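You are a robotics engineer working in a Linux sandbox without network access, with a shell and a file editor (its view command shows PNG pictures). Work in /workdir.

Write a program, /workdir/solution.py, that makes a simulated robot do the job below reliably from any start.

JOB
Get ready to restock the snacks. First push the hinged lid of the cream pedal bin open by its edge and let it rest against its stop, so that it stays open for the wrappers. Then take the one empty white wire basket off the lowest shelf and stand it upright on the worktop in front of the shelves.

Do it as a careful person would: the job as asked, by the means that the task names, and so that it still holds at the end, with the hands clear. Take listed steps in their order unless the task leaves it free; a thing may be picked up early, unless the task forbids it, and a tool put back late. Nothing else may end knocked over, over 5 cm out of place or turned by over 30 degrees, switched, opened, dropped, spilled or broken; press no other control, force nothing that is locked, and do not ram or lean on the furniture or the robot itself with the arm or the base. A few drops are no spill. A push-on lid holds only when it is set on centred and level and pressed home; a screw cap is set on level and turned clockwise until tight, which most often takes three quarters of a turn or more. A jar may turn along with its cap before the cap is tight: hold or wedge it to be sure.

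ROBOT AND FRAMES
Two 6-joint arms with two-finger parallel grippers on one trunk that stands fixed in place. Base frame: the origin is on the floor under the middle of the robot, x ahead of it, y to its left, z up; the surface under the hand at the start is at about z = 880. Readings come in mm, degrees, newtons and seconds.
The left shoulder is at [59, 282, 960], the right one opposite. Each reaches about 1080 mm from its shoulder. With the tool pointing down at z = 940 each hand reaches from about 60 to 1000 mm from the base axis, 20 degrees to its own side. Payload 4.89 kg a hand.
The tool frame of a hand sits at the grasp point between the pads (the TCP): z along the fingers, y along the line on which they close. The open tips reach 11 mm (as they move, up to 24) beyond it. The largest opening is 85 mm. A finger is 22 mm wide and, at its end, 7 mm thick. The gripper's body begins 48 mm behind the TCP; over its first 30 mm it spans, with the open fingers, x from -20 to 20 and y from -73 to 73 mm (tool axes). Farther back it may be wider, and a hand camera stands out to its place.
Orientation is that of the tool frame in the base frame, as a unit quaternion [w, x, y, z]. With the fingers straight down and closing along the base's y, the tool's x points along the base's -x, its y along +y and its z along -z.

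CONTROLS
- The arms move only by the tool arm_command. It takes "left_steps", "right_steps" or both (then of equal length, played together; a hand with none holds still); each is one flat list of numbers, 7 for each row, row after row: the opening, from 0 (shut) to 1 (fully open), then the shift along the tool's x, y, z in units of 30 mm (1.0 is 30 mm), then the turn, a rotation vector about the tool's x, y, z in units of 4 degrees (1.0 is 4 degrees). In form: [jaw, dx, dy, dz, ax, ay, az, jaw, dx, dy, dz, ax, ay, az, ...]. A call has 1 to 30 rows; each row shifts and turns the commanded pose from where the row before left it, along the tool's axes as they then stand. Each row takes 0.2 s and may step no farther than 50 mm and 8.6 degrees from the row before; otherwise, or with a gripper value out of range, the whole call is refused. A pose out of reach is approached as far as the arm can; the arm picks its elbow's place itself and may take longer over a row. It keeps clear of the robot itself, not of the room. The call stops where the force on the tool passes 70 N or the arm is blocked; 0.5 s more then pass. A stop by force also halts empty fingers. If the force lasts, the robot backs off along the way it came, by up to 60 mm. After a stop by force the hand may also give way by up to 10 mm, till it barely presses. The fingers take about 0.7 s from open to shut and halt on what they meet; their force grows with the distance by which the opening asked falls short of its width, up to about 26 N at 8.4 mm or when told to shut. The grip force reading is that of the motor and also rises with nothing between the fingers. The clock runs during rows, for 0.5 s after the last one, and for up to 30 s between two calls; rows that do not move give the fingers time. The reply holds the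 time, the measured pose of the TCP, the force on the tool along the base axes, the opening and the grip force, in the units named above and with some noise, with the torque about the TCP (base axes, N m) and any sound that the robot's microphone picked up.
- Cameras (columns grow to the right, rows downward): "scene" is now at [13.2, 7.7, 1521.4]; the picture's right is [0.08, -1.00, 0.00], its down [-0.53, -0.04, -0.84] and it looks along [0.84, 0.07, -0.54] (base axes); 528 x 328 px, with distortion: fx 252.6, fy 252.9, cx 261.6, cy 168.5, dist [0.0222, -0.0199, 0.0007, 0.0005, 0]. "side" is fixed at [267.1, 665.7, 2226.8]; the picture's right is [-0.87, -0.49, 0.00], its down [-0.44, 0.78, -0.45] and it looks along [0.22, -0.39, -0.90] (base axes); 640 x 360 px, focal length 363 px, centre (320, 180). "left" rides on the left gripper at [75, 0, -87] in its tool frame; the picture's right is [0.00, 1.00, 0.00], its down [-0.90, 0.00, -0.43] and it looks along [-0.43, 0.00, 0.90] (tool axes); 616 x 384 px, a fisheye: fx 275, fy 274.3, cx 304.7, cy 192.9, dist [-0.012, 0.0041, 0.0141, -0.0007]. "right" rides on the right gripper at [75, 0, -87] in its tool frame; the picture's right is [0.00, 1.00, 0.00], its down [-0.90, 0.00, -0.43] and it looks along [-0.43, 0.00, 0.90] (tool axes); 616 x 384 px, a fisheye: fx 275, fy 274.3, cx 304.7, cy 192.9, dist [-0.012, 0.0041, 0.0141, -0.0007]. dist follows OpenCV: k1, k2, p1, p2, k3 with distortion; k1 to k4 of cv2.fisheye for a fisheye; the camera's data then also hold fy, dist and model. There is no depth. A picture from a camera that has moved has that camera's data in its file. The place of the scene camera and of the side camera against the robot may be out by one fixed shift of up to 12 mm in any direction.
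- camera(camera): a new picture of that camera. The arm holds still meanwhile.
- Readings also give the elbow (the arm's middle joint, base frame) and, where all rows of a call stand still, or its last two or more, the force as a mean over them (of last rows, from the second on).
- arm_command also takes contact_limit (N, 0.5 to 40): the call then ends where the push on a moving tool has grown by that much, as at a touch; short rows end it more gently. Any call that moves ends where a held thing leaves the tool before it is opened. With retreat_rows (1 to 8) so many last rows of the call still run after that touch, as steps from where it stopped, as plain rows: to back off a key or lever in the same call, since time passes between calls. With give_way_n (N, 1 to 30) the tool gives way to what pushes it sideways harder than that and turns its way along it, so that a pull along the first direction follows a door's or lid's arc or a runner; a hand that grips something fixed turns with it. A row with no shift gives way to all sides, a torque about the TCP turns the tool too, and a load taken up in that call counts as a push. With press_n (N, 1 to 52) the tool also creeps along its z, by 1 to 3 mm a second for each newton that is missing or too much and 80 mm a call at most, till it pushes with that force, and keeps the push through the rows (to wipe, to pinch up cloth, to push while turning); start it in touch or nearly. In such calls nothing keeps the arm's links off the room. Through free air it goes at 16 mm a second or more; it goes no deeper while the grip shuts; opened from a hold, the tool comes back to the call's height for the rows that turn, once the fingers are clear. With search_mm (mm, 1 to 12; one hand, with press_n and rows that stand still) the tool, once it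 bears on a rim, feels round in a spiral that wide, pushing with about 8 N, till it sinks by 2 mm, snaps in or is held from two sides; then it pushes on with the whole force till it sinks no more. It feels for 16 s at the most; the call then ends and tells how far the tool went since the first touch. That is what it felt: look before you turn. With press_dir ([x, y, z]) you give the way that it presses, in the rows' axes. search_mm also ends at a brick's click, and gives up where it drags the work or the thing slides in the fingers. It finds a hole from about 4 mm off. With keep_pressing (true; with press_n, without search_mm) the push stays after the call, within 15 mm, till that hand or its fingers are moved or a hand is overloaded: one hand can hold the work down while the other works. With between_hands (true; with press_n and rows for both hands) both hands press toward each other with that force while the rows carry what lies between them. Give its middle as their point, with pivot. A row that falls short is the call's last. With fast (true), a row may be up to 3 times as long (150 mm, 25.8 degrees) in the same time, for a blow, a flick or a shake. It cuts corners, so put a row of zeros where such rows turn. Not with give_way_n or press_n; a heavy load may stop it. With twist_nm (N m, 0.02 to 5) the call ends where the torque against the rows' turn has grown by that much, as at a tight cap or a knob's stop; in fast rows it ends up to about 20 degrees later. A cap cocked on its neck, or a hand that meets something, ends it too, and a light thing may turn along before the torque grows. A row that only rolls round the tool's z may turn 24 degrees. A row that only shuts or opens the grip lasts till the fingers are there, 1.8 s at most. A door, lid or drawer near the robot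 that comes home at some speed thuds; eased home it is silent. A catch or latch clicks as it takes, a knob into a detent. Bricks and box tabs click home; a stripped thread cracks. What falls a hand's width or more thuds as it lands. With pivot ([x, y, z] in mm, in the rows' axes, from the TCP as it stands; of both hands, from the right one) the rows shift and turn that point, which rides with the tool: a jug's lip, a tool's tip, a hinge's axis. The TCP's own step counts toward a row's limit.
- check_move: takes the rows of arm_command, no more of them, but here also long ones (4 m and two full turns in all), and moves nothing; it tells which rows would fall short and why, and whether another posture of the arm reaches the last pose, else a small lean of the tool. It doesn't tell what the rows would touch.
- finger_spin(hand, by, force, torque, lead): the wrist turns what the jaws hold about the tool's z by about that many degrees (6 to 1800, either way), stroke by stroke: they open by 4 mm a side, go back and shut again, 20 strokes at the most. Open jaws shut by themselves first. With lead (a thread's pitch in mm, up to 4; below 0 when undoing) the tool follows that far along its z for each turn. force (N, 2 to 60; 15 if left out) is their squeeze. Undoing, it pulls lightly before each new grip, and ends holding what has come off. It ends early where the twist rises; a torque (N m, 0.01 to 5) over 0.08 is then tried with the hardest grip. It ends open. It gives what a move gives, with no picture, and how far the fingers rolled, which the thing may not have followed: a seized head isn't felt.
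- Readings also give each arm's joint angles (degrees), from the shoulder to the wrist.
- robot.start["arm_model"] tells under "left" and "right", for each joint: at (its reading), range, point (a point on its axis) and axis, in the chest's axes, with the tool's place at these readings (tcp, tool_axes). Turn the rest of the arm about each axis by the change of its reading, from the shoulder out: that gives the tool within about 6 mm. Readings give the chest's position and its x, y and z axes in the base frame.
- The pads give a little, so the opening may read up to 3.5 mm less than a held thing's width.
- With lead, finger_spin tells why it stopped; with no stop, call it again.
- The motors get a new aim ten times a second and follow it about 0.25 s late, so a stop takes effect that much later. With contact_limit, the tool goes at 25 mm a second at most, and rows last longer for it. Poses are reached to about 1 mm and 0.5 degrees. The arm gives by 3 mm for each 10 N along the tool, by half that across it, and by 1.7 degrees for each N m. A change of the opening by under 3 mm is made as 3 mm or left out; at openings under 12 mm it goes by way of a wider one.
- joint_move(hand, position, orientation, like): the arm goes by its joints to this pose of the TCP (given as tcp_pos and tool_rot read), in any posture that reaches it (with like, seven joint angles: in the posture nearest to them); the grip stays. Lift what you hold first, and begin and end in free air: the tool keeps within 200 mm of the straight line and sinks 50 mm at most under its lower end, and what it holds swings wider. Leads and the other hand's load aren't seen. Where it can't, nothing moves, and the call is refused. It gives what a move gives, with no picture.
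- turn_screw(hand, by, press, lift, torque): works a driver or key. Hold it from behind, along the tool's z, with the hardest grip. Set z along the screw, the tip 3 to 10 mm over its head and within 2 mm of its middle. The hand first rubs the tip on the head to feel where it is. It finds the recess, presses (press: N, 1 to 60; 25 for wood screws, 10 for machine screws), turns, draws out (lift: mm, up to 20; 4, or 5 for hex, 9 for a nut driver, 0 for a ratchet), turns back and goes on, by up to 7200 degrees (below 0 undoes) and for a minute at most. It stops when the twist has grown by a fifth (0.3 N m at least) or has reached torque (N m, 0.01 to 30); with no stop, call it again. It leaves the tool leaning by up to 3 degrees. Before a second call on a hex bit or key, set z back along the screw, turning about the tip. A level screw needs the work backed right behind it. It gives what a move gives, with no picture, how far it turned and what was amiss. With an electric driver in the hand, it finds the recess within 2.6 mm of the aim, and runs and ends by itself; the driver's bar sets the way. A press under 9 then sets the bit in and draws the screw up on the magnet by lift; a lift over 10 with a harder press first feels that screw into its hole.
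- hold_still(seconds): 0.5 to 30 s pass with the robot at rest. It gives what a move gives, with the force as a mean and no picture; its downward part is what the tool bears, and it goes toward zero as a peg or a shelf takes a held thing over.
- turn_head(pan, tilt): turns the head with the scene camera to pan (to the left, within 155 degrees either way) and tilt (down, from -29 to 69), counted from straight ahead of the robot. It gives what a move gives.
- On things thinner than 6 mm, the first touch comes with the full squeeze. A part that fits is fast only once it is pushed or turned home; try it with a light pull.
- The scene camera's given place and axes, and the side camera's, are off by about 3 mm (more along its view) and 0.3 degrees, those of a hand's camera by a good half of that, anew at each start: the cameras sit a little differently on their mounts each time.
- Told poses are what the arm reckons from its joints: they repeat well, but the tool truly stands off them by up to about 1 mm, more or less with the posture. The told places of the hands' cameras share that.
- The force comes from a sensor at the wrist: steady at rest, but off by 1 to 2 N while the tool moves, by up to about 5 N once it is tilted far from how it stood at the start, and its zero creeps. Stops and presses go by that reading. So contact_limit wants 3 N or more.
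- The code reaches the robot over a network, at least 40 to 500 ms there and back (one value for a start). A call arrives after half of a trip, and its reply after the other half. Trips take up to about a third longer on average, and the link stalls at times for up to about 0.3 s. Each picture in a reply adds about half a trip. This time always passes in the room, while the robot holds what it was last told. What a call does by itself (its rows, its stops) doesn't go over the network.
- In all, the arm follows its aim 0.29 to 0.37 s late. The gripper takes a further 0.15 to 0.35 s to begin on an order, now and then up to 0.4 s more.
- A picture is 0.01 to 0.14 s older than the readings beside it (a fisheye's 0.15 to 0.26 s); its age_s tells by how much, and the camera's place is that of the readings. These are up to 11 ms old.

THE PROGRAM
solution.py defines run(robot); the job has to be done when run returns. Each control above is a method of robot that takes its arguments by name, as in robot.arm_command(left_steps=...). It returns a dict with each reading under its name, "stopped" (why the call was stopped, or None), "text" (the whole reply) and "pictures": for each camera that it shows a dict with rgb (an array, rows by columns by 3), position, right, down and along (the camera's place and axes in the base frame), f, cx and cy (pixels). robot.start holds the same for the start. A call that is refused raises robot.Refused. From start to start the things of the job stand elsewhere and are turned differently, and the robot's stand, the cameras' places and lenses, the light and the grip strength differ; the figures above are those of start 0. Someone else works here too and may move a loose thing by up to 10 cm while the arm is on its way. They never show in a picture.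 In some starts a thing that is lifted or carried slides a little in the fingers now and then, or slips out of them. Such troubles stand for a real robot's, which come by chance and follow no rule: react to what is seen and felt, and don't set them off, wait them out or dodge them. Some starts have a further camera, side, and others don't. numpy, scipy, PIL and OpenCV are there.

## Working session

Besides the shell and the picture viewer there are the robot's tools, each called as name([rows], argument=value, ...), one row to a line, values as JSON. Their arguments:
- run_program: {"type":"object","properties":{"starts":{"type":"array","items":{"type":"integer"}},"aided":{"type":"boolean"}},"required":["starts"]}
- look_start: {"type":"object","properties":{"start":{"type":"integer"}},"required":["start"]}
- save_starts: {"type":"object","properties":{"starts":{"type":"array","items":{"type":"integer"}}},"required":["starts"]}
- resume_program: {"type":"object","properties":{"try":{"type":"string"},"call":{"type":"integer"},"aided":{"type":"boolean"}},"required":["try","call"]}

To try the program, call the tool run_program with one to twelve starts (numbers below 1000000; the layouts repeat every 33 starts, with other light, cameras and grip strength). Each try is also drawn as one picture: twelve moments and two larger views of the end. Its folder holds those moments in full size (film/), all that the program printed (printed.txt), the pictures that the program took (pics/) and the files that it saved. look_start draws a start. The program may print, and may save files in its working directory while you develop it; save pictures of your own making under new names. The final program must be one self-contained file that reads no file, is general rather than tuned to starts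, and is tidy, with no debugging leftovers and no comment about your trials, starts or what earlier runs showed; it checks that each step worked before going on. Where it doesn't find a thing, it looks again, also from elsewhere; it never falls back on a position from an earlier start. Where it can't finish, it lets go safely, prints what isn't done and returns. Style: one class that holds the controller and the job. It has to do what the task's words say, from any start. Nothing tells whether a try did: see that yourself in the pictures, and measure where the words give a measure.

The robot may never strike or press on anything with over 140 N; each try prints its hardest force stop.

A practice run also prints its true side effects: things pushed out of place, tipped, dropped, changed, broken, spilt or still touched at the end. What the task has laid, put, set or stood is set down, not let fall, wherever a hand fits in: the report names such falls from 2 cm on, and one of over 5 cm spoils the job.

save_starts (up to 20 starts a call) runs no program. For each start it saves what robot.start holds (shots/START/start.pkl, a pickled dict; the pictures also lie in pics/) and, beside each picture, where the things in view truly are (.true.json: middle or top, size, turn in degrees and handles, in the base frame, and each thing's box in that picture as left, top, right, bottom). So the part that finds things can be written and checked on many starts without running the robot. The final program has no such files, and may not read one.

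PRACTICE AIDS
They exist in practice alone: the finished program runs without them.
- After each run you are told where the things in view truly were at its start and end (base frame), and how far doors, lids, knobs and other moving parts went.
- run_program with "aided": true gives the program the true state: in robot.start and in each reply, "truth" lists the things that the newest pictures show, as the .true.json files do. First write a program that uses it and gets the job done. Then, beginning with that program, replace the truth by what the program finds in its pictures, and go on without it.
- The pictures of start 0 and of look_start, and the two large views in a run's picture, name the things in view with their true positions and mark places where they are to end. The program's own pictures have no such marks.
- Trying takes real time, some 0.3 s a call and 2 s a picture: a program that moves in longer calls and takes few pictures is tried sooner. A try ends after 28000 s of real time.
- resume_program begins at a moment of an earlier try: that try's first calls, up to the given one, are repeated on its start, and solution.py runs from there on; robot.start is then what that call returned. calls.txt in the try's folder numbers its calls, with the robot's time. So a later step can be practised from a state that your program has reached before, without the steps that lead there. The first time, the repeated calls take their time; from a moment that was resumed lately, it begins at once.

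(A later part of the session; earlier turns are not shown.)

```bash
cd /workdir; mkdir -p dev; cat > dev/common.py <<'E'
import pickle, json, glob, os, numpy as np, cv2
from PIL import Image
def load(s):
    return pickle.load(open(f'/workdir/shots/{s}/start.pkl','rb'))
def truth(s):
    T={}
    for f in glob.glob(f'/workdir/shots/{s}/pics/*.true.json'):
        for t in json.load(open(f))['things']:
            T[t['name']]=t
    return T
def grid(ims,cols,path):
    h=max(i.shape[0] for i in ims); w=max(i.shape[1] for i in ims)
    rows=(len(ims)+cols-1)//cols
    G=np.zeros((rows*h,cols*w,3),np.uint8)
    for k,i in enumerate(ims):
        G[k//cols*h:k//cols*h+i.shape[0],k%cols*w:k%cols*w+i.shape[1]]=i
    Image.fromarray(G).save(path)
E
cat > dev/t1.py <<'E'
from common import *
for s in range(33):
    st=load(s);T=truth(s)
    print(s,list(st['pictures']),st['left_tcp_pos'],st['right_tcp_pos'],st['chest position'],st['head pan, tilt'])
    for n,t in T.items():
        print('    ',n,{k:v for k,v in t.items() if k not in('name','box','moves','tilt')})
E
cd dev; python3 t1.py | grep -v jar | cut -c1-220
```

```text
0 ['scene', 'right', 'left', 'side'] [512.5, 281.9, 1229.6] [512.5, -282.1, 1229.5] [0.0, -0.1, 959.9] [4.5, 32.4]
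     pedal bin lid {'centre': [660.0, 219.0, 1243.0], 'handles': [[660.0, 83.0, 1231.0]], 'axis': [-1.0, 0.0, 0.0], 'pivot': [660.0, 345.0, 1229.0], 'now': -0.0, 'shut_open': [0.0, 94.0]}
     fruit snack basket {'centre': [1008.0, -113.0, 995.0], 'size': [188.0, 190.0, 150.0], 'yaw': -93.0, 'foot_top_z': [920.0, 1070.0], 'handles': [[916.0, -108.0, 1068.0], [1100.0, -118.0, 1068.0]]}
     pedal bin {'centre': [660.0, 220.0, 1052.0], 'size': [250.0, 250.0, 345.0], 'yaw': 0.0, 'foot_top_z': [880.0, 1225.0]}
     pedal {'centre': [660.0, 70.0, 919.0], 'handles': [[660.0, 67.0, 924.0]], 'axis': [1.0, 0.0, 0.0], 'pivot': [660.0, 315.0, 916.0], 'now': -0.0, 'shut_open': [0.0, 6.0]}
1 ['scene', 'right', 'left', 'side'] [383.4, 282.1, 1229.6] [512.8, -282.3, 1230.2] [0.1, -0.0, 959.9] [0.7, 32.3]
     pedal bin lid {'centre': [560.0, 119.0, 1243.0], 'handles': [[560.0, -17.0, 1231.0]], 'axis': [-1.0, 0.0, 0.0], 'pivot': [560.0, 245.0, 1229.0], 'now': -0.0, 'shut_open': [0.0, 94.0]}
     fruit snack basket {'centre': [902.0, -213.0, 993.0], 'size': [188.0, 190.0, 150.0], 'yaw': -93.0, 'foot_top_z': [914.0, 1071.0], 'handles': [[807.0, -209.0, 1063.0], [992.0, -218.0, 1068.0]]}
     worktop in front of the shelves {'top': [585.0, 0.0, 880.0], 'size': [1100.0, 450.0], 'yaw': -90.0}
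     pedal bin {'centre': [560.0, 120.0, 1052.0], 'size': [250.0, 250.0, 345.0], 'yaw': 0.0, 'foot_top_z': [880.0, 1225.0]}
     pedal {'centre': [560.0, -30.0, 919.0], 'handles': [[560.0, -33.0, 924.0]], 'axis': [1.0, 0.0, 0.0], 'pivot': [560.0, 215.0, 916.0], 'now': -0.0, 'shut_open': [0.0, 6.0]}
2 ['scene', 'right', 'left', 'side'] [383.2, 281.4, 1229.5] [513.0, -282.0, 1229.4] [-0.0, 0.3, 959.9] [0.8, 28.1]
     pedal bin lid {'centre': [610.0, 169.0, 1243.0], 'handles': [[610.0, 33.0, 1231.0]], 'axis': [-1.0, 0.0, 0.0], 'pivot': [610.0, 295.0, 1229.0], 'now': -0.0, 'shut_open': [0.0, 94.0]}
     fruit snack basket {'centre': [948.0, -163.0, 993.0], 'size': [188.0, 190.0, 150.0], 'yaw': -93.0, 'foot_top_z': [914.0, 1071.0], 'handles': [[853.0, -159.0, 1062.0], [1038.0, -168.0, 1068.0]]}
     worktop in front of the shelves {'top': [635.0, 50.0, 880.0], 'size': [1100.0, 450.0], 'yaw': -90.0}
     pedal bin {'centre': [610.0, 170.0, 1052.0], 'size': [250.0, 250.0, 345.0], 'yaw': 0.0, 'foot_top_z': [880.0, 1225.0]}
     pedal {'centre': [610.0, 20.0, 919.0], 'handles': [[610.0, 17.0, 924.0]], 'axis': [1.0, 0.0, 0.0], 'pivot': [610.0, 265.0, 916.0], 'now': -0.0, 'shut_open': [0.0, 6.0]}
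3 ['scene', 'right', 'left', 'side'] [512.8, 282.2, 1229.6] [512.9, -282.5, 1229.5] [-0.1, -0.1, 959.9] [4.9, 30.8]
     pedal bin lid {'centre': [710.0, 219.0, 1243.0], 'handles': [[710.0, 83.0, 1231.0]], 'axis': [-1.0, 0.0, 0.0], 'pivot': [710.0, 345.0, 1229.0], 'now': -0.0, 'shut_open': [0.0, 94.0]}
     fruit snack basket {'centre': [1069.0, -113.0, 995.0], 'size': [188.0, 190.0, 150.0], 'yaw': -93.0, 'foot_top_z': [920.0, 1070.0], 'handles': [[977.0, -108.0, 1068.0], [1161.0, -118.0, 1068.0]]}
     worktop in front of the shelves {'top': [735.0, 100.0, 880.0], 'size': [1100.0, 450.0], 'yaw': -90.0}
     pedal bin {'centre': [710.0, 220.0, 1052.0], 'size': [250.0, 250.0, 345.0], 'yaw': 0.0, 'foot_top_z': [880.0, 1225.0]}
     pedal {'centre': [710.0, 70.0, 919.0], 'handles': [[710.0, 67.0, 924.0]], 'axis': [1.0, 0.0, 0.0], 'pivot': [710.0, 315.0, 916.0], 'now': -0.0, 'shut_open': [0.0, 6.0]}
4 ['scene', 'right', 'left', 'side'] [513.0, 282.1, 1229.2] [512.7, -281.8, 1229.2] [-0.1, 0.1, 960.0] [3.5, 27.0]
     pedal bin lid {'centre': [660.0, 169.0, 1243.0], 'handles': [[660.0, 33.0, 1231.0]], 'axis': [-1.0, 0.0, 0.0], 'pivot': [660.0, 295.0, 1229.0], 'now': -0.0, 'shut_open': [0.0, 94.0]}
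     fruit snack basket {'centre': [997.0, -163.0, 993.0], 'size': [188.0, 190.0, 150.0], 'yaw': -93.0, 'foot_top_z': [914.0, 1071.0], 'handles': [[903.0, -159.0, 1062.0], [1087.0, -167.0, 1068.0]]}
     pedal bin {'centre': [660.0, 170.0, 1052.0], 'size': [250.0, 250.0, 345.0], 'yaw': 0.0, 'foot_top_z': [880.0, 1225.0]}
     pedal {'centre': [660.0, 20.0, 919.0], 'handles': [[660.0, 17.0, 924.0]], 'axis': [1.0, 0.0, 0.0], 'pivot': [660.0, 265.0, 916.0], 'now': -0.0, 'shut_open': [0.0, 6.0]}
5 ['scene', 'right', 'left', 'side'] [512.7, 282.2, 1229.8] [512.3, -281.6, 1229.2] [-0.2, -0.1, 960.1] [9.8, 27.2]
     pedal bin lid {'centre': [710.0, 219.0, 1243.0], 'handles': [[710.0, 83.0, 1231.0]], 'axis': [-1.0, 0.0, 0.0], 'pivot': [710.0, 345.0, 1229.0], 'now': -0.0, 'shut_open': [0.0, 94.0]}
     fruit snack basket {'centre': [1050.0, -114.0, 993.0], 'size': [188.0, 190.0, 150.0], 'yaw': -93.0, 'foot_top_z': [914.0, 1071.0], 'handles': [[956.0, -109.0, 1063.0], [1140.0, -118.0, 1068.0]]}
     worktop in front of the shelves {'top': [735.0, 100.0, 880.0], 'size': [1100.0, 450.0], 'yaw': -90.0}
     pedal bin {'centre': [710.0, 220.0, 1052.0], 'size': [250.0, 250.0, 345.0], 'yaw': 0.0, 'foot_top_z': [880.0, 1225.0]}
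     pedal {'centre': [710.0, 70.0, 919.0], 'handles': [[710.0, 67.0, 924.0]], 'axis': [1.0, 0.0, 0.0], 'pivot': [710.0, 315.0, 916.0], 'now': -0.0, 'shut_open': [0.0, 6.0]}
6 ['scene', 'right', 'left', 'side'] [513.1, 282.0, 1229.4] [512.8, -282.1, 1229.6] [-0.0, -0.0, 960.0] [3.8, 27.3]
     pedal bin lid {'centre': [660.0, 269.0, 1243.0], 'handles': [[660.0, 133.0, 1231.0]], 'axis': [-1.0, 0.0, 0.0], 'pivot': [660.0, 395.0, 1229.0], 'now': -0.0, 'shut_open': [0.0, 94.0]}
     fruit snack basket {'centre': [1010.0, -63.0, 995.0], 'size': [188.0, 190.0, 150.0], 'yaw': -93.0, 'foot_top_z': [920.0, 1070.0], 'handles': [[918.0, -58.0, 1068.0], [1102.0, -68.0, 1068.0]]}
     pedal bin {'centre': [660.0, 270.0, 1052.0], 'size': [250.0, 250.0, 345.0], 'yaw': 0.0, 'foot_top_z': [880.0, 1225.0]}
     pedal {'centre': [660.0, 120.0, 919.0], 'handles': [[660.0, 117.0, 924.0]], 'axis': [1.0, 0.0, 0.0], 'pivot': [660.0, 365.0, 916.0], 'now': -0.0, 'shut_open': [0.0, 6.0]}
     flour scoop {'centre': [580.0, -550.0, 901.0], 'size': [219.0, 75.0, 41.0], 'yaw': -70.0, 'foot_top_z': [880.0, 921.0], 'handles': [[604.0, -611.0, 905.0]]}
7 ['scene', 'right', 'left', 'side'] [383.5, 282.1, 1229.7] [513.3, -282.0, 1229.1] [0.0, 0.0, 960.1] [2.1, 28.8]
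     pedal bin lid {'centre': [560.0, 119.0, 1243.0], 'handles': [[560.0, -17.0, 1231.0]], 'axis': [-1.0, 0.0, 0.0], 'pivot': [560.0, 245.0, 1229.0], 'now': -0.0, 'shut_open': [0.0, 94.0]}
     fruit snack basket {'centre': [919.0, -213.0, 995.0], 'size': [188.0, 190.0, 150.0], 'yaw': -93.0, 'foot_top_z': [920.0, 1070.0], 'handles': [[827.0, -208.0, 1068.0], [1011.0, -218.0, 1068.0]]}
     worktop in front of the shelves {'top': [585.0, 0.0, 880.0], 'size': [1100.0, 450.0], 'yaw': -90.0}
     pedal bin {'centre': [560.0, 120.0, 1052.0], 'size': [250.0, 250.0, 345.0], 'yaw': 0.0, 'foot_top_z': [880.0, 1225.0]}
     pedal {'centre': [560.0, -30.0, 919.0], 'handles': [[560.0, -33.0, 924.0]], 'axis': [1.0, 0.0, 0.0], 'pivot': [560.0, 215.0, 916.0], 'now': -0.0, 'shut_open': [0.0, 6.0]}
8 ['scene', 'right', 'left', 'side'] [383.7, 282.2, 1229.4] [513.0, -281.9, 1229.4] [-0.1, 0.0, 960.0] [6.4, 33.1]
     pedal bin lid {'centre': [610.0, 219.0, 1243.0], 'handles': [[610.0, 83.0, 1231.0]], 'axis': [-1.0, 0.0, 0.0], 'pivot': [610.0, 345.0, 1229.0], 'now': -0.0, 'shut_open': [0.0, 94.0]}
     fruit snack basket {'centre': [959.0, -113.0, 995.0], 'size': [188.0, 190.0, 150.0], 'yaw': -93.0, 'foot_top_z': [920.0, 1070.0], 'handles': [[867.0, -108.0, 1068.0], [1051.0, -118.0, 1068.0]]}
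     worktop in front of the shelves {'top': [635.0, 100.0, 880.0], 'size': [1100.0, 450.0], 'yaw': -90.0}
     pedal bin {'centre': [610.0, 220.0, 1052.0], 'size': [250.0, 250.0, 345.0], 'yaw': 0.0, 'foot_top_z': [880.0, 1225.0]}
     pedal {'centre': [610.0, 70.0, 919.0], 'handles': [[610.0, 67.0, 924.0]], 'axis': [1.0, 0.0, 0.0], 'pivot': [610.0, 315.0, 916.0], 'now': -0.0, 'shut_open': [0.0, 6.0]}
9 ['scene', 'right', 'left', 'side'] [512.8, 281.7, 1230.4] [512.7, -282.0, 1229.5] [0.1, 0.1, 960.1] [5.3, 30.3]
     pedal bin lid {'centre': [660.0, 169.0, 1243.0], 'handles': [[660.0, 33.0, 1231.0]], 'axis': [-1.0, 0.0, 0.0], 'pivot': [660.0, 295.0, 1229.0], 'now': -0.0, 'shut_open': [0.0, 94.0]}
     fruit snack basket {'centre': [1014.0, -163.0, 995.0], 'size': [188.0, 190.0, 150.0], 'yaw': -93.0, 'foot_top_z': [920.0, 1070.0], 'handles': [[922.0, -158.0, 1068.0], [1106.0, -168.0, 1068.0]]}
     worktop in front of the shelves {'top': [685.0, 50.0, 880.0], 'size': [1100.0, 450.0], 'yaw': -90.0}
     pedal bin {'centre': [660.0, 170.0, 1052.0], 'size': [250.0, 250.0, 345.0], 'yaw': 0.0, 'foot_top_z': [880.0, 1225.0]}
     pedal {'centre': [660.0, 20.0, 919.0], 'handles': [[660.0, 17.0, 924.0]], 'axis': [1.0, 0.0, 0.0], 'pivot': [660.0, 265.0, 916.0], 'now': -0.0, 'shut_open': [0.0, 6.0]}
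10 ['scene', 'right', 'left', 'side'] [513.1, 282.5, 1229.1] [513.1, -282.4, 1229.6] [-0.0, 0.0, 960.0] [6.9, 31.2]
     pedal bin lid {'centre': [660.0, 219.0, 1243.0], 'handles': [[660.0, 83.0, 1231.0]], 'axis': [-1.0, 0.0, 0.0], 'pivot': [660.0, 345.0, 1229.0], 'now': -0.0, 'shut_open': [0.0, 94.0]}
     fruit snack basket {'centre': [1008.0, -113.0, 995.0], 'size': [188.0, 190.0, 150.0], 'yaw': -93.0, 'foot_top_z': [920.0, 1070.0], 'handles': [[916.0, -108.0, 1068.0], [1100.0, -118.0, 1068.0]]}
     pedal bin {'centre': [660.0, 220.0, 1052.0], 'size': [250.0, 250.0, 345.0], 'yaw': 0.0, 'foot_top_z': [880.0, 1225.0]}
     pedal {'centre': [660.0, 70.0, 919.0], 'handles': [[660.0, 67.0, 924.0]], 'axis': [1.0, 0.0, 0.0], 'pivot': [660.0, 315.0, 916.0], 'now': -0.0, 'shut_open': [0.0, 6.0]}
11 ['scene', 'right', 'left', 'side'] [383.4, 281.8, 1229.7] [512.7, -282.0, 1229.6] [-0.1, -0.1, 960.0] [5.7, 34.6]
     pedal bin lid {'centre': [560.0, 219.0, 1243.0], 'handles': [[560.0, 83.0, 1231.0]], 'axis': [-1.0, 0.0, 0.0], 'pivot': [560.0, 345.0, 1229.0], 'now': -0.0, 'shut_open': [0.0, 94.0]}
     fruit snack basket {'centre': [974.0, -113.0, 995.0], 'size': [188.0, 190.0, 150.0], 'yaw': -93.0, 'foot_top_z': [920.0, 1070.0], 'handles': [[882.0, -108.0, 1068.0], [1066.0, -118.0, 1068.0]]}
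     worktop in front of the shelves {'top': [585.0, 100.0, 880.0], 'size': [1100.0, 450.0], 'yaw': -90.0}
     pedal bin {'centre': [560.0, 220.0, 1052.0], 'size': [250.0, 250.0, 345.0], 'yaw': 0.0, 'foot_top_z': [880.0, 1225.0]}
     pedal {'centre': [560.0, 70.0, 919.0], 'handles': [[560.0, 67.0, 924.0]], 'axis': [1.0, 0.0, 0.0], 'pivot': [560.0, 315.0, 916.0], 'now': -0.0, 'shut_open': [0.0, 6.0]}
12 ['scene', 'right', 'left', 'side'] [512.8, 281.8, 1229.7] [513.1, -281.9, 1229.7] [-0.2, 0.1, 960.1] [0.4, 25.7]
     pedal bin lid {'centre': [660.0, 119.0, 1243.0], 'handles': [[660.0, -17.0, 1231.0]], 'axis': [-1.0, 0.0, 0.0], 'pivot': [660.0, 245.0, 1229.0], 'now': -0.0, 'shut_open': [0.0, 94.0]}
     fruit snack basket {'centre': [1162.0, -214.0, 995.0], 'size': [188.0, 190.0, 150.0], 'yaw': -90.0, 'foot_top_z': [920.0, 1070.0], 'handles': [[1070.0, -214.0, 1068.0], [1254.0, -214.0, 1068.0]]}
     worktop in front of the shelves {'top': [685.0, 0.0, 880.0], 'size': [1100.0, 450.0], 'yaw': -90.0}
     pedal bin {'centre': [660.0, 120.0, 1052.0], 'size': [250.0, 250.0, 345.0], 'yaw': 0.0, 'foot_top_z': [880.0, 1225.0]}
     pedal {'centre': [660.0, -30.0, 919.0], 'handles': [[660.0, -33.0, 924.0]], 'axis': [1.0, 0.0, 0.0], 'pivot': [660.0, 215.0, 916.0], 'now': -0.0, 'shut_open': [0.0, 6.0]}
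     kitchen scale tare button {'centre': [764.0, 435.0, 899.0], 'handles': [[764.0, 435.0, 901.0]], 'axis': [0.0, 0.0, -1.0], 'now': -0.0, 'shut_open': [0.0, 2.0]}
13 ['scene', 'right', 'left', 'side'] [512.6, 281.9, 1229.6] [513.5, -281.6, 1229.2] [-0.0, -0.1, 960.0] [3.3, 32.6]
     pedal bin lid {'centre': [660.0, 169.0, 1243.0], 'handles': [[660.0, 33.0, 1231.0]], 'axis': [-1.0, 0.0, 0.0], 'pivot': [660.0, 295.0, 1229.0], 'now': -0.0, 'shut_open': [0.0, 94.0]}
     fruit snack basket {'centre': [1084.0, -163.0, 995.0], 'size': [188.0, 190.0, 150.0], 'yaw': -93.0, 'foot_top_z': [920.0, 1070.0], 'handles': [[992.0, -158.0, 1068.0], [1176.0, -168.0, 1068.0]]}
     worktop in front of the shelves {'top': [685.0, 50.0, 880.0], 'size': [1100.0, 450.0], 'yaw': -90.0}
     pedal bin {'centre': [660.0, 170.0, 1052.0], 'size': [250.0, 250.0, 345.0], 'yaw': 0.0, 'foot_top_z': [880.0, 1225.0]}
     pedal {'centre': [660.0, 20.0, 919.0], 'handles': [[660.0, 17.0, 924.0]], 'axis': [1.0, 0.0, 0.0], 'pivot': [660.0, 265.0, 916.0], 'now': -0.0, 'shut_open': [0.0, 6.0]}
14 ['scene', 'right', 'left', 'side'] [512.8, 282.0, 1229.7] [512.3, -281.7, 1229.2] [-0.1, -0.1, 959.8] [0.9, 25.3]
     pedal bin lid {'centre': [710.0, 169.0, 1243.0], 'handles': [[710.0, 33.0, 1231.0]], 'axis': [-1.0, 0.0, 0.0], 'pivot': [710.0, 295.0, 1229.0], 'now': -0.0, 'shut_open': [0.0, 94.0]}
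     fruit snack basket {'centre': [1059.0, -163.0, 995.0], 'size': [188.0, 190.0, 150.0], 'yaw': -93.0, 'foot_top_z': [920.0, 1070.0], 'handles': [[967.0, -158.0, 1068.0], [1151.0, -168.0, 1068.0]]}
     pedal bin {'centre': [710.0, 170.0, 1052.0], 'size': [250.0, 250.0, 345.0], 'yaw': 0.0, 'foot_top_z': [880.0, 1225.0]}
15 ['scene', 'right', 'left', 'side'] [512.8, 282.0, 1229.3] [512.8, -281.9, 1229.5] [-0.1, -0.0, 960.0] [-4.1, 30.5]
     pedal bin lid {'centre': [660.0, 119.0, 1243.0], 'handles': [[660.0, -17.0, 1231.0]], 'axis': [-1.0, 0.0, 0.0], 'pivot': [660.0, 245.0, 1229.0], 'now': -0.0, 'shut_open': [0.0, 94.0]}
     fruit snack basket {'centre': [1015.0, -213.0, 995.0], 'size': [188.0, 190.0, 150.0], 'yaw': -93.0, 'foot_top_z': [920.0, 1070.0], 'handles': [[923.0, -208.0, 1068.0], [1107.0, -218.0, 1068.0]]}
     pedal bin {'centre': [660.0, 120.0, 1052.0], 'size': [250.0, 250.0, 345.0], 'yaw': 0.0, 'foot_top_z': [880.0, 1225.0]}
     pedal {'centre': [660.0, -30.0, 919.0], 'handles': [[660.0, -33.0, 924.0]], 'axis': [1.0, 0.0, 0.0], 'pivot': [660.0, 215.0, 916.0], 'now': -0.0, 'shut_open': [0.0, 6.0]}
     kitchen scale tare button {'centre': [764.0, 435.0, 899.0], 'handles': [[764.0, 435.0, 901.0]], 'axis': [0.0, 0.0, -1.0], 'now': -0.0, 'shut_open': [0.0, 2.0]}
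16 ['scene', 'right', 'left', 'side'] [512.6, 282.0, 1229.8] [512.8, -282.0, 1230.0] [0.0, -0.1, 960.0] [0.8, 28.8]
     pedal bin lid {'centre': [660.0, 119.0, 1243.0], 'handles': [[660.0, -17.0, 1231.0]], 'axis': [-1.0, 0.0, 0.0], 'pivot': [660.0, 245.0, 1229.0], 'now': -0.0, 'shut_open': [0.0, 94.0]}
     fruit snack basket {'centre': [1139.0, -197.0, 995.0], 'size': [188.0, 190.0, 150.0], 'yaw': 96.0, 'foot_top_z': [920.0, 1070.0], 'handles': [[1231.0, -188.0, 1068.0], [1047.0, -206.0, 1068.0]]}
     worktop in front of the shelves {'top': [685.0, 0.0, 880.0], 'size': [1100.0, 450.0], 'yaw': -90.0}
     pedal bin {'centre': [660.0, 120.0, 1052.0], 'size': [250.0, 250.0, 345.0], 'yaw': 0.0, 'foot_top_z': [880.0, 1225.0]}
     pedal {'centre': [660.0, -30.0, 919.0], 'handles': [[660.0, -33.0, 924.0]], 'axis': [1.0, 0.0, 0.0], 'pivot': [660.0, 215.0, 916.0], 'now': -0.0, 'shut_open': [0.0, 6.0]}
< truncated 4 characters > kitchen scale tare button {'centre': [764.0, 435.0, 899.0], 'handles': [[764.0, 435.0, 901.0]], 'axis': [0.0, 0.0, -1.0], 'now': -0.0, 'shut_open': [0.0, 2.0]}
17 ['scene', 'right', 'left', 'side'] [512.8, 281.2, 1229.4] [512.5, -282.2, 1228.3] [-0.1, 0.1, 959.9] [7.8, 28.9]
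     pedal bin lid {'centre': [660.0, 169.0, 1243.0], 'handles': [[660.0, 33.0, 1231.0]], 'axis': [-1.0, 0.0, 0.0], 'pivot': [660.0, 295.0, 1229.0], 'now': -0.0, 'shut_open': [0.0, 94.0]}
     fruit snack basket {'centre': [1073.0, -163.0, 995.0], 'size': [188.0, 190.0, 150.0], 'yaw': -93.0, 'foot_top_z': [920.0, 1070.0], 'handles': [[981.0, -158.0, 1068.0], [1165.0, -168.0, 1068.0]]}
     worktop in front of the shelves {'top': [685.0, 50.0, 880.0], 'size': [1100.0, 450.0], 'yaw': -90.0}
     pedal bin {'centre': [660.0, 170.0, 1052.0], 'size': [250.0, 250.0, 345.0], 'yaw': 0.0, 'foot_top_z': [880.0, 1225.0]}
     pedal {'centre': [660.0, 20.0, 919.0], 'handles': [[660.0, 17.0, 924.0]], 'axis': [1.0, 0.0, 0.0], 'pivot': [660.0, 265.0, 916.0], 'now': -0.0, 'shut_open': [0.0, 6.0]}
18 ['scene', 'right', 'left', 'side'] [512.4, 281.7, 1229.6] [512.6, -282.0, 1229.5] [-0.1, -0.1, 960.0] [4.6, 32.4]
     pedal bin lid {'centre': [660.0, 219.0, 1243.0], 'handles': [[660.0, 83.0, 1231.0]], 'axis': [-1.0, 0.0, 0.0], 'pivot': [660.0, 345.0, 1229.0], 'now': -0.0, 'shut_open': [0.0, 94.0]}
     fruit snack basket {'centre': [1048.0, -118.0, 995.0], 'size': [188.0, 190.0, 150.0], 'yaw': 90.0, 'foot_top_z': [920.0, 1070.0], 'handles': [[1140.0, -117.0, 1068.0], [956.0, -119.0, 1068.0]]}
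     pedal bin {'centre': [660.0, 220.0, 1052.0], 'size': [250.0, 250.0, 345.0], 'yaw': 0.0, 'foot_top_z': [880.0, 1225.0]}
     pedal {'centre': [660.0, 70.0, 919.0], 'handles': [[660.0, 67.0, 924.0]], 'axis': [1.0, 0.0, 0.0], 'pivot': [660.0, 315.0, 916.0], 'now': -0.0, 'shut_open': [0.0, 6.0]}
19 ['scene', 'right', 'left', 'side'] [383.2, 281.9, 1229.0] [512.2, -281.9, 1229.1] [-0.1, -0.1, 960.0] [7.8, 31.6]
     pedal bin lid {'centre': [610.0, 269.0, 1243.0], 'handles': [[610.0, 133.0, 1231.0]], 'axis': [-1.0, 0.0, 0.0], 'pivot': [610.0, 395.0, 1229.0], 'now': -0.0, 'shut_open': [0.0, 94.0]}
     fruit snack basket {'centre': [954.0, -63.0, 993.0], 'size': [188.0, 190.0, 150.0], 'yaw': -92.0, 'foot_top_z': [915.0, 1071.0], 'handles': [[859.0, -60.0, 1063.0], [1044.0, -67.0, 1068.0]]}
     worktop in front of the shelves {'top': [635.0, 150.0, 880.0], 'size': [1100.0, 450.0], 'yaw': -90.0}
     pedal bin {'centre': [610.0, 270.0, 1052.0], 'size': [250.0, 250.0, 345.0], 'yaw': 0.0, 'foot_top_z': [880.0, 1225.0]}
     pedal {'centre': [610.0, 120.0, 919.0], 'handles': [[610.0, 117.0, 924.0]], 'axis': [1.0, 0.0, 0.0], 'pivot': [610.0, 365.0, 916.0], 'now': -0.0, 'shut_open': [0.0, 6.0]}
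     flour scoop {'centre': [530.0, -550.0, 901.0], 'size': [219.0, 75.0, 41.0], 'yaw': -70.0, 'foot_top_z': [880.0, 921.0], 'handles': [[554.0, -611.0, 905.0]]}
20 ['scene', 'right', 'left', 'side'] [512.6, 282.1, 1229.2] [513.3, -282.0, 1229.1] [0.1, 0.1, 960.1] [7.5, 28.5]
     pedal bin lid {'centre': [660.0, 269.0, 1243.0], 'handles': [[660.0, 133.0, 1231.0]], 'axis': [-1.0, 0.0, 0.0], 'pivot': [660.0, 395.0, 1229.0], 'now': -0.0, 'shut_open': [0.0, 94.0]}
     fruit snack basket {'centre': [997.0, -63.0, 993.0], 'size': [188.0, 190.0, 150.0], 'yaw': -93.0, 'foot_top_z': [914.0, 1071.0], 'handles': [[903.0, -59.0, 1062.0], [1087.0, -67.0, 1068.0]]}
     pedal bin {'centre': [660.0, 270.0, 1052.0], 'size': [250.0, 250.0, 345.0], 'yaw': 0.0, 'foot_top_z': [880.0, 1225.0]}
     pedal {'centre': [660.0, 120.0, 919.0], 'handles': [[660.0, 117.0, 924.0]], 'axis': [1.0, 0.0, 0.0], 'pivot': [660.0, 365.0, 916.0], 'now': -0.0, 'shut_open': [0.0, 6.0]}
     flour scoop {'centre': [580.0, -550.0, 901.0], 'size': [219.0, 75.0, 41.0], 'yaw': -70.0, 'foot_top_z': [880.0, 921.0], 'handles': [[604.0, -611.0, 905.0]]}
21 ['scene', 'right', 'left', 'side'] [512.3, 282.1, 1229.1] [512.7, -281.8, 1230.0] [-0.2, 0.2, 959.8] [-1.7, 29.5]
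     pedal bin lid {'centre': [660.0, 119.0, 1243.0], 'handles': [[660.0, -17.0, 1231.0]], 'axis': [-1.0, 0.0, 0.0], 'pivot': [660.0, 245.0, 1229.0], 'now': -0.0, 'shut_open': [0.0, 94.0]}
     fruit snack basket {'centre': [1089.0, -213.0, 995.0], 'size': [188.0, 190.0, 150.0], 'yaw': -93.0, 'foot_top_z': [920.0, 1070.0], 'handles': [[997.0, -208.0, 1068.0], [1181.0, -218.0, 1068.0]]}
     pedal bin {'centre': [660.0, 120.0, 1052.0], 'size': [250.0, 250.0, 345.0], 'yaw': 0.0, 'foot_top_z': [880.0, 1225.0]}
     pedal {'centre': [660.0, -30.0, 919.0], 'handles': [[660.0, -33.0, 924.0]], 'axis': [1.0, 0.0, 0.0], 'pivot': [660.0, 215.0, 916.0], 'now': -0.0, 'shut_open': [0.0, 6.0]}
     kitchen scale tare button {'centre': [764.0, 435.0, 899.0], 'handles': [[764.0, 435.0, 901.0]], 'axis': [0.0, 0.0, -1.0], 'now': -0.0, 'shut_open': [0.0, 2.0]}
22 ['scene', 'right', 'left', 'side'] [383.4, 281.7, 1229.4] [512.4, -281.9, 1229.2] [-0.0, 0.3, 960.0] [7.1, 29.5]
     pedal bin lid {'centre': [610.0, 219.0, 1243.0], 'handles': [[610.0, 83.0, 1231.0]], 'axis': [-1.0, 0.0, 0.0], 'pivot': [610.0, 345.0, 1229.0], 'now': -0.0, 'shut_open': [0.0, 94.0]}
     fruit snack basket {'centre': [1018.0, -119.0, 995.0], 'size': [188.0, 190.0, 150.0], 'yaw': -92.0, 'foot_top_z': [920.0, 1070.0], 'handles': [[926.0, -116.0, 1068.0], [1110.0, -122.0, 1068.0]]}
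     worktop in front of the shelves {'top': [635.0, 100.0, 880.0], 'size': [1100.0, 450.0], 'yaw': -90.0}
     pedal bin {'centre': [610.0, 220.0, 1052.0], 'size': [250.0, 250.0, 345.0], 'yaw': 0.0, 'foot_top_z': [880.0, 1225.0]}
     pedal {'centre': [610.0, 70.0, 919.0], 'handles': [[610.0, 67.0, 924.0]], 'axis': [1.0, 0.0, 0.0], 'pivot': [610.0, 315.0, 916.0], 'now': -0.0, 'shut_open': [0.0, 6.0]}
23 ['scene', 'right', 'left', 'side'] [512.4, 282.3, 1229.7] [512.5, -281.9, 1229.6] [0.0, 0.1, 959.8] [9.4, 26.9]
     pedal bin lid {'centre': [710.0, 269.0, 1243.0], 'handles': [[710.0, 133.0, 1231.0]], 'axis': [-1.0, 0.0, 0.0], 'pivot': [710.0, 395.0, 1229.0], 'now': -0.0, 'shut_open': [0.0, 94.0]}
     fruit snack basket {'centre': [1049.0, -63.0, 993.0], 'size': [188.0, 190.0, 150.0], 'yaw': -93.0, 'foot_top_z': [914.0, 1071.0], 'handles': [[955.0, -59.0, 1063.0], [1139.0, -68.0, 1068.0]]}
     pedal bin {'centre': [710.0, 270.0, 1052.0], 'size': [250.0, 250.0, 345.0], 'yaw': 0.0, 'foot_top_z': [880.0, 1225.0]}
     pedal {'centre': [710.0, 120.0, 919.0], 'handles': [[710.0, 117.0, 924.0]], 'axis': [1.0, 0.0, 0.0], 'pivot': [710.0, 365.0, 916.0], 'now': -0.0, 'shut_open': [0.0, 6.0]}
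     flour scoop {'centre': [630.0, -550.0, 901.0], 'size': [219.0, 75.0, 41.0], 'yaw': -70.0, 'foot_top_z': [880.0, 921.0], 'handles': [[654.0, -611.0, 905.0]]}
24 ['scene', 'right', 'left', 'side'] [512.6, 282.8, 1229.4] [512.3, -281.8, 1229.5] [0.1, -0.1, 960.2] [9.8, 32.1]
     pedal bin lid {'centre': [660.0, 219.0, 1243.0], 'handles': [[660.0, 83.0, 1231.0]], 'axis': [-1.0, 0.0, 0.0], 'pivot': [660.0, 345.0, 1229.0], 'now': -0.0, 'shut_open': [0.0, 94.0]}
     fruit snack basket {'centre': [1004.0, -113.0, 993.0], 'size': [188.0, 190.0, 150.0], 'yaw': -93.0, 'foot_top_z': [915.0, 1071.0], 'handles': [[910.0, -109.0, 1063.0], [1094.0, -118.0, 1068.0]]}
     worktop in front of the shelves {'top': [685.0, 100.0, 880.0], 'size': [1100.0, 450.0], 'yaw': -90.0}
     pedal bin {'centre': [660.0, 220.0, 1052.0], 'size': [250.0, 250.0, 345.0], 'yaw': 0.0, 'foot_top_z': [880.0, 1225.0]}
     pedal {'centre': [660.0, 70.0, 919.0], 'handles': [[660.0, 67.0, 924.0]], 'axis': [1.0, 0.0, 0.0], 'pivot': [660.0, 315.0, 916.0], 'now': -0.0, 'shut_open': [0.0, 6.0]}
25 ['scene', 'right', 'left', 'side'] [513.0, 282.4, 1230.2] [512.7, -281.7, 1229.7] [0.0, -0.0, 960.1] [-2.8, 32.9]
     pedal bin lid {'centre': [610.0, 69.0, 1243.0], 'handles': [[610.0, -67.0, 1231.0]], 'axis': [-1.0, 0.0, 0.0], 'pivot': [610.0, 195.0, 1229.0], 'now': -0.0, 'shut_open': [0.0, 94.0]}
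     fruit snack basket {'centre': [1054.0, -263.0, 995.0], 'size': [188.0, 190.0, 150.0], 'yaw': -93.0, 'foot_top_z': [920.0, 1070.0], 'handles': [[962.0, -258.0, 1068.0], [1146.0, -268.0, 1068.0]]}
     worktop in front of the shelves {'top': [635.0, -50.0, 880.0], 'size': [1100.0, 450.0], 'yaw': -90.0}
     pedal bin {'centre': [610.0, 70.0, 1052.0], 'size': [250.0, 250.0, 345.0], 'yaw': 0.0, 'foot_top_z': [880.0, 1225.0]}
     pedal {'centre': [610.0, -80.0, 919.0], 'handles': [[610.0, -83.0, 924.0]], 'axis': [1.0, 0.0, 0.0], 'pivot': [610.0, 165.0, 916.0], 'now': -0.0, 'shut_open': [0.0, 6.0]}
     kitchen scale tare button {'centre': [714.0, 385.0, 899.0], 'handles': [[714.0, 385.0, 901.0]], 'axis': [0.0, 0.0, -1.0], 'now': -0.0, 'shut_open': [0.0, 2.0]}
26 ['scene', 'right', 'left', 'side'] [383.3, 282.0, 1229.7] [512.2, -281.8, 1229.3] [0.0, -0.0, 960.1] [5.3, 29.4]
     pedal bin lid {'centre': [610.0, 219.0, 1243.0], 'handles': [[610.0, 83.0, 1231.0]], 'axis': [-1.0, 0.0, 0.0], 'pivot': [610.0, 345.0, 1229.0], 'now': -0.0, 'shut_open': [0.0, 94.0]}
     fruit snack basket {'centre': [996.0, -117.0, 995.0], 'size': [188.0, 190.0, 150.0], 'yaw': 90.0, 'foot_top_z': [920.0, 1070.0], 'handles': [[1088.0, -117.0, 1068.0], [904.0, -117.0, 1068.0]]}
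     worktop in front of the shelves {'top': [635.0, 100.0, 880.0], 'size': [1100.0, 450.0], 'yaw': -90.0}
     pedal bin {'centre': [610.0, 220.0, 1052.0], 'size': [250.0, 250.0, 345.0], 'yaw': 0.0, 'foot_top_z': [880.0, 1225.0]}
     pedal {'centre': [610.0, 70.0, 919.0], 'handles': [[610.0, 67.0, 924.0]], 'axis': [1.0, 0.0, 0.0], 'pivot': [610.0, 315.0, 916.0], 'now': -0.0, 'shut_open': [0.0, 6.0]}
27 ['scene', 'right', 'left', 'side'] [513.1, 281.9, 1229.4] [512.4, -281.8, 1229.3] [-0.1, -0.1, 960.0] [1.3, 29.1]
     pedal bin lid {'centre': [660.0, 219.0, 1243.0], 'handles': [[660.0, 83.0, 1231.0]], 'axis': [-1.0, 0.0, 0.0], 'pivot': [660.0, 345.0, 1229.0], 'now': -0.0, 'shut_open': [0.0, 94.0]}
     fruit snack basket {'centre': [1075.0, -113.0, 995.0], 'size': [188.0, 190.0, 150.0], 'yaw': -93.0, 'foot_top_z': [920.0, 1070.0], 'handles': [[983.0, -108.0, 1068.0], [1167.0, -118.0, 1068.0]]}
     pedal bin {'centre': [660.0, 220.0, 1052.0], 'size': [250.0, 250.0, 345.0], 'yaw': 0.0, 'foot_top_z': [880.0, 1225.0]}
     pedal {'centre': [660.0, 70.0, 919.0], 'handles': [[660.0, 67.0, 924.0]], 'axis': [1.0, 0.0, 0.0], 'pivot': [660.0, 315.0, 916.0], 'now': -0.0, 'shut_open': [0.0, 6.0]}
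28 ['scene', 'right', 'left', 'side'] [383.5, 282.2, 1229.4] [512.7, -281.5, 1229.3] [0.1, 0.0, 959.9] [8.5, 30.2]
     pedal bin lid {'centre': [610.0, 219.0, 1243.0], 'handles': [[610.0, 83.0, 1231.0]], 'axis': [-1.0, 0.0, 0.0], 'pivot': [610.0, 345.0, 1229.0], 'now': -0.0, 'shut_open': [0.0, 94.0]}
     fruit snack basket {'centre': [963.0, -113.0, 995.0], 'size': [188.0, 190.0, 150.0], 'yaw': -93.0, 'foot_top_z': [920.0, 1070.0], 'handles': [[871.0, -108.0, 1068.0], [1055.0, -118.0, 1068.0]]}
     worktop in front of the shelves {'top': [635.0, 100.0, 880.0], 'size': [1100.0, 450.0], 'yaw': -90.0}
     pedal bin {'centre': [610.0, 220.0, 1052.0], 'size': [250.0, 250.0, 345.0], 'yaw': 0.0, 'foot_top_z': [880.0, 1225.0]}
     pedal {'centre': [610.0, 70.0, 919.0], 'handles': [[610.0, 67.0, 924.0]], 'axis': [1.0, 0.0, 0.0], 'pivot': [610.0, 315.0, 916.0], 'now': -0.0, 'shut_open': [0.0, 6.0]}
29 ['scene', 'right', 'left', 'side'] [513.0, 282.1, 1229.8] [512.5, -281.5, 1229.6] [0.0, -0.1, 960.1] [3.4, 25.6]
     pedal bin lid {'centre': [660.0, 169.0, 1243.0], 'handles': [[660.0, 33.0, 1231.0]], 'axis': [-1.0, 0.0, 0.0], 'pivot': [660.0, 295.0, 1229.0], 'now': -0.0, 'shut_open': [0.0, 94.0]}
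     fruit snack basket {'centre': [1010.0, -163.0, 995.0], 'size': [188.0, 190.0, 150.0], 'yaw': -93.0, 'foot_top_z': [920.0, 1070.0], 'handles': [[918.0, -158.0, 1068.0], [1102.0, -168.0, 1068.0]]}
     worktop in front of the shelves {'top': [685.0, 50.0, 880.0], 'size': [1100.0, 450.0], 'yaw': -90.0}
     pedal bin {'centre': [660.0, 170.0, 1052.0], 'size': [250.0, 250.0, 345.0], 'yaw': 0.0, 'foot_top_z': [880.0, 1225.0]}
     pedal {'centre': [660.0, 20.0, 919.0], 'handles': [[660.0, 17.0, 924.0]], 'axis': [1.0, 0.0, 0.0], 'pivot': [660.0, 265.0, 916.0], 'now': -0.0, 'shut_open': [0.0, 6.0]}
30 ['scene', 'right', 'left', 'side'] [384.4, 282.4, 1229.8] [513.5, -281.9, 1228.7] [0.0, 0.0, 960.0] [-2.3, 26.6]
     pedal bin lid {'centre': [560.0, 119.0, 1243.0], 'handles': [[560.0, -17.0, 1231.0]], 'axis': [-1.0, 0.0, 0.0], 'pivot': [560.0, 245.0, 1229.0], 'now': -0.0, 'shut_open': [0.0, 94.0]}
     fruit snack basket {'centre': [977.0, -213.0, 995.0], 'size': [188.0, 190.0, 150.0], 'yaw': -93.0, 'foot_top_z': [920.0, 1070.0], 'handles': [[885.0, -208.0, 1068.0], [1069.0, -218.0, 1068.0]]}
     worktop in front of the shelves {'top': [585.0, 0.0, 880.0], 'size': [1100.0, 450.0], 'yaw': -90.0}
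     pedal bin {'centre': [560.0, 120.0, 1052.0], 'size': [250.0, 250.0, 345.0], 'yaw': 0.0, 'foot_top_z': [880.0, 1225.0]}
     pedal {'centre': [560.0, -30.0, 919.0], 'handles': [[560.0, -33.0, 924.0]], 'axis': [1.0, 0.0, 0.0], 'pivot': [560.0, 215.0, 916.0], 'now': -0.0, 'shut_open': [0.0, 6.0]}
31 ['scene', 'right', 'left', 'side'] [512.5, 282.7, 1230.0] [512.1, -281.4, 1228.4] [-0.0, 0.0, 960.1] [8.2, 30.4]
     pedal bin lid {'centre': [660.0, 169.0, 1243.0], 'handles': [[660.0, 33.0, 1231.0]], 'axis': [-1.0, 0.0, 0.0], 'pivot': [660.0, 295.0, 1229.0], 'now': -0.0, 'shut_open': [0.0, 94.0]}
     fruit snack basket {'centre': [1010.0, -163.0, 995.0], 'size': [188.0, 190.0, 150.0], 'yaw': -93.0, 'foot_top_z': [920.0, 1070.0], 'handles': [[918.0, -158.0, 1068.0], [1102.0, -168.0, 1068.0]]}
     pedal bin {'centre': [660.0, 170.0, 1052.0], 'size': [250.0, 250.0, 345.0], 'yaw': 0.0, 'foot_top_z': [880.0, 1225.0]}
     pedal {'centre': [660.0, 20.0, 919.0], 'handles': [[660.0, 17.0, 924.0]], 'axis': [1.0, 0.0, 0.0], 'pivot': [660.0, 265.0, 916.0], 'now': -0.0, 'shut_open': [0.0, 6.0]}
32 ['scene', 'right', 'left', 'side'] [383.3, 281.5, 1229.2] [512.3, -281.5, 1229.2] [-0.1, -0.0, 960.0] [4.6, 28.7]
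     pedal bin lid {'centre': [610.0, 169.0, 1243.0], 'handles': [[610.0, 33.0, 1231.0]], 'axis': [-1.0, 0.0, 0.0], 'pivot': [610.0, 295.0, 1229.0], 'now': -0.0, 'shut_open': [0.0, 94.0]}
     fruit snack basket {'centre': [1027.0, -163.0, 995.0], 'size': [188.0, 190.0, 150.0], 'yaw': -93.0, 'foot_top_z': [920.0, 1070.0], 'handles': [[935.0, -158.0, 1068.0], [1119.0, -168.0, 1068.0]]}
     worktop in front of the shelves {'top': [635.0, 50.0, 880.0], 'size': [1100.0, 450.0], 'yaw': -90.0}
     pedal bin {'centre': [610.0, 170.0, 1052.0], 'size': [250.0, 250.0, 345.0], 'yaw': 0.0, 'foot_top_z': [880.0, 1225.0]}
     pedal {'centre': [610.0, 20.0, 919.0], 'handles': [[610.0, 17.0, 924.0]], 'axis': [1.0, 0.0, 0.0], 'pivot': [610.0, 265.0, 916.0], 'now': -0.0, 'shut_open': [0.0, 6.0]}
```

```bash
cd /workdir/dev; cat > t2.py <<'E'
from common import *
ims=[load(s)['pictures']['scene']['rgb'] for s in range(33)]
grid(ims[:12],3,'a.png');grid(ims[12:24],3,'b.png');grid(ims[24:],3,'c.png')
E
python3 t2.py
```

```text
(no output)
```

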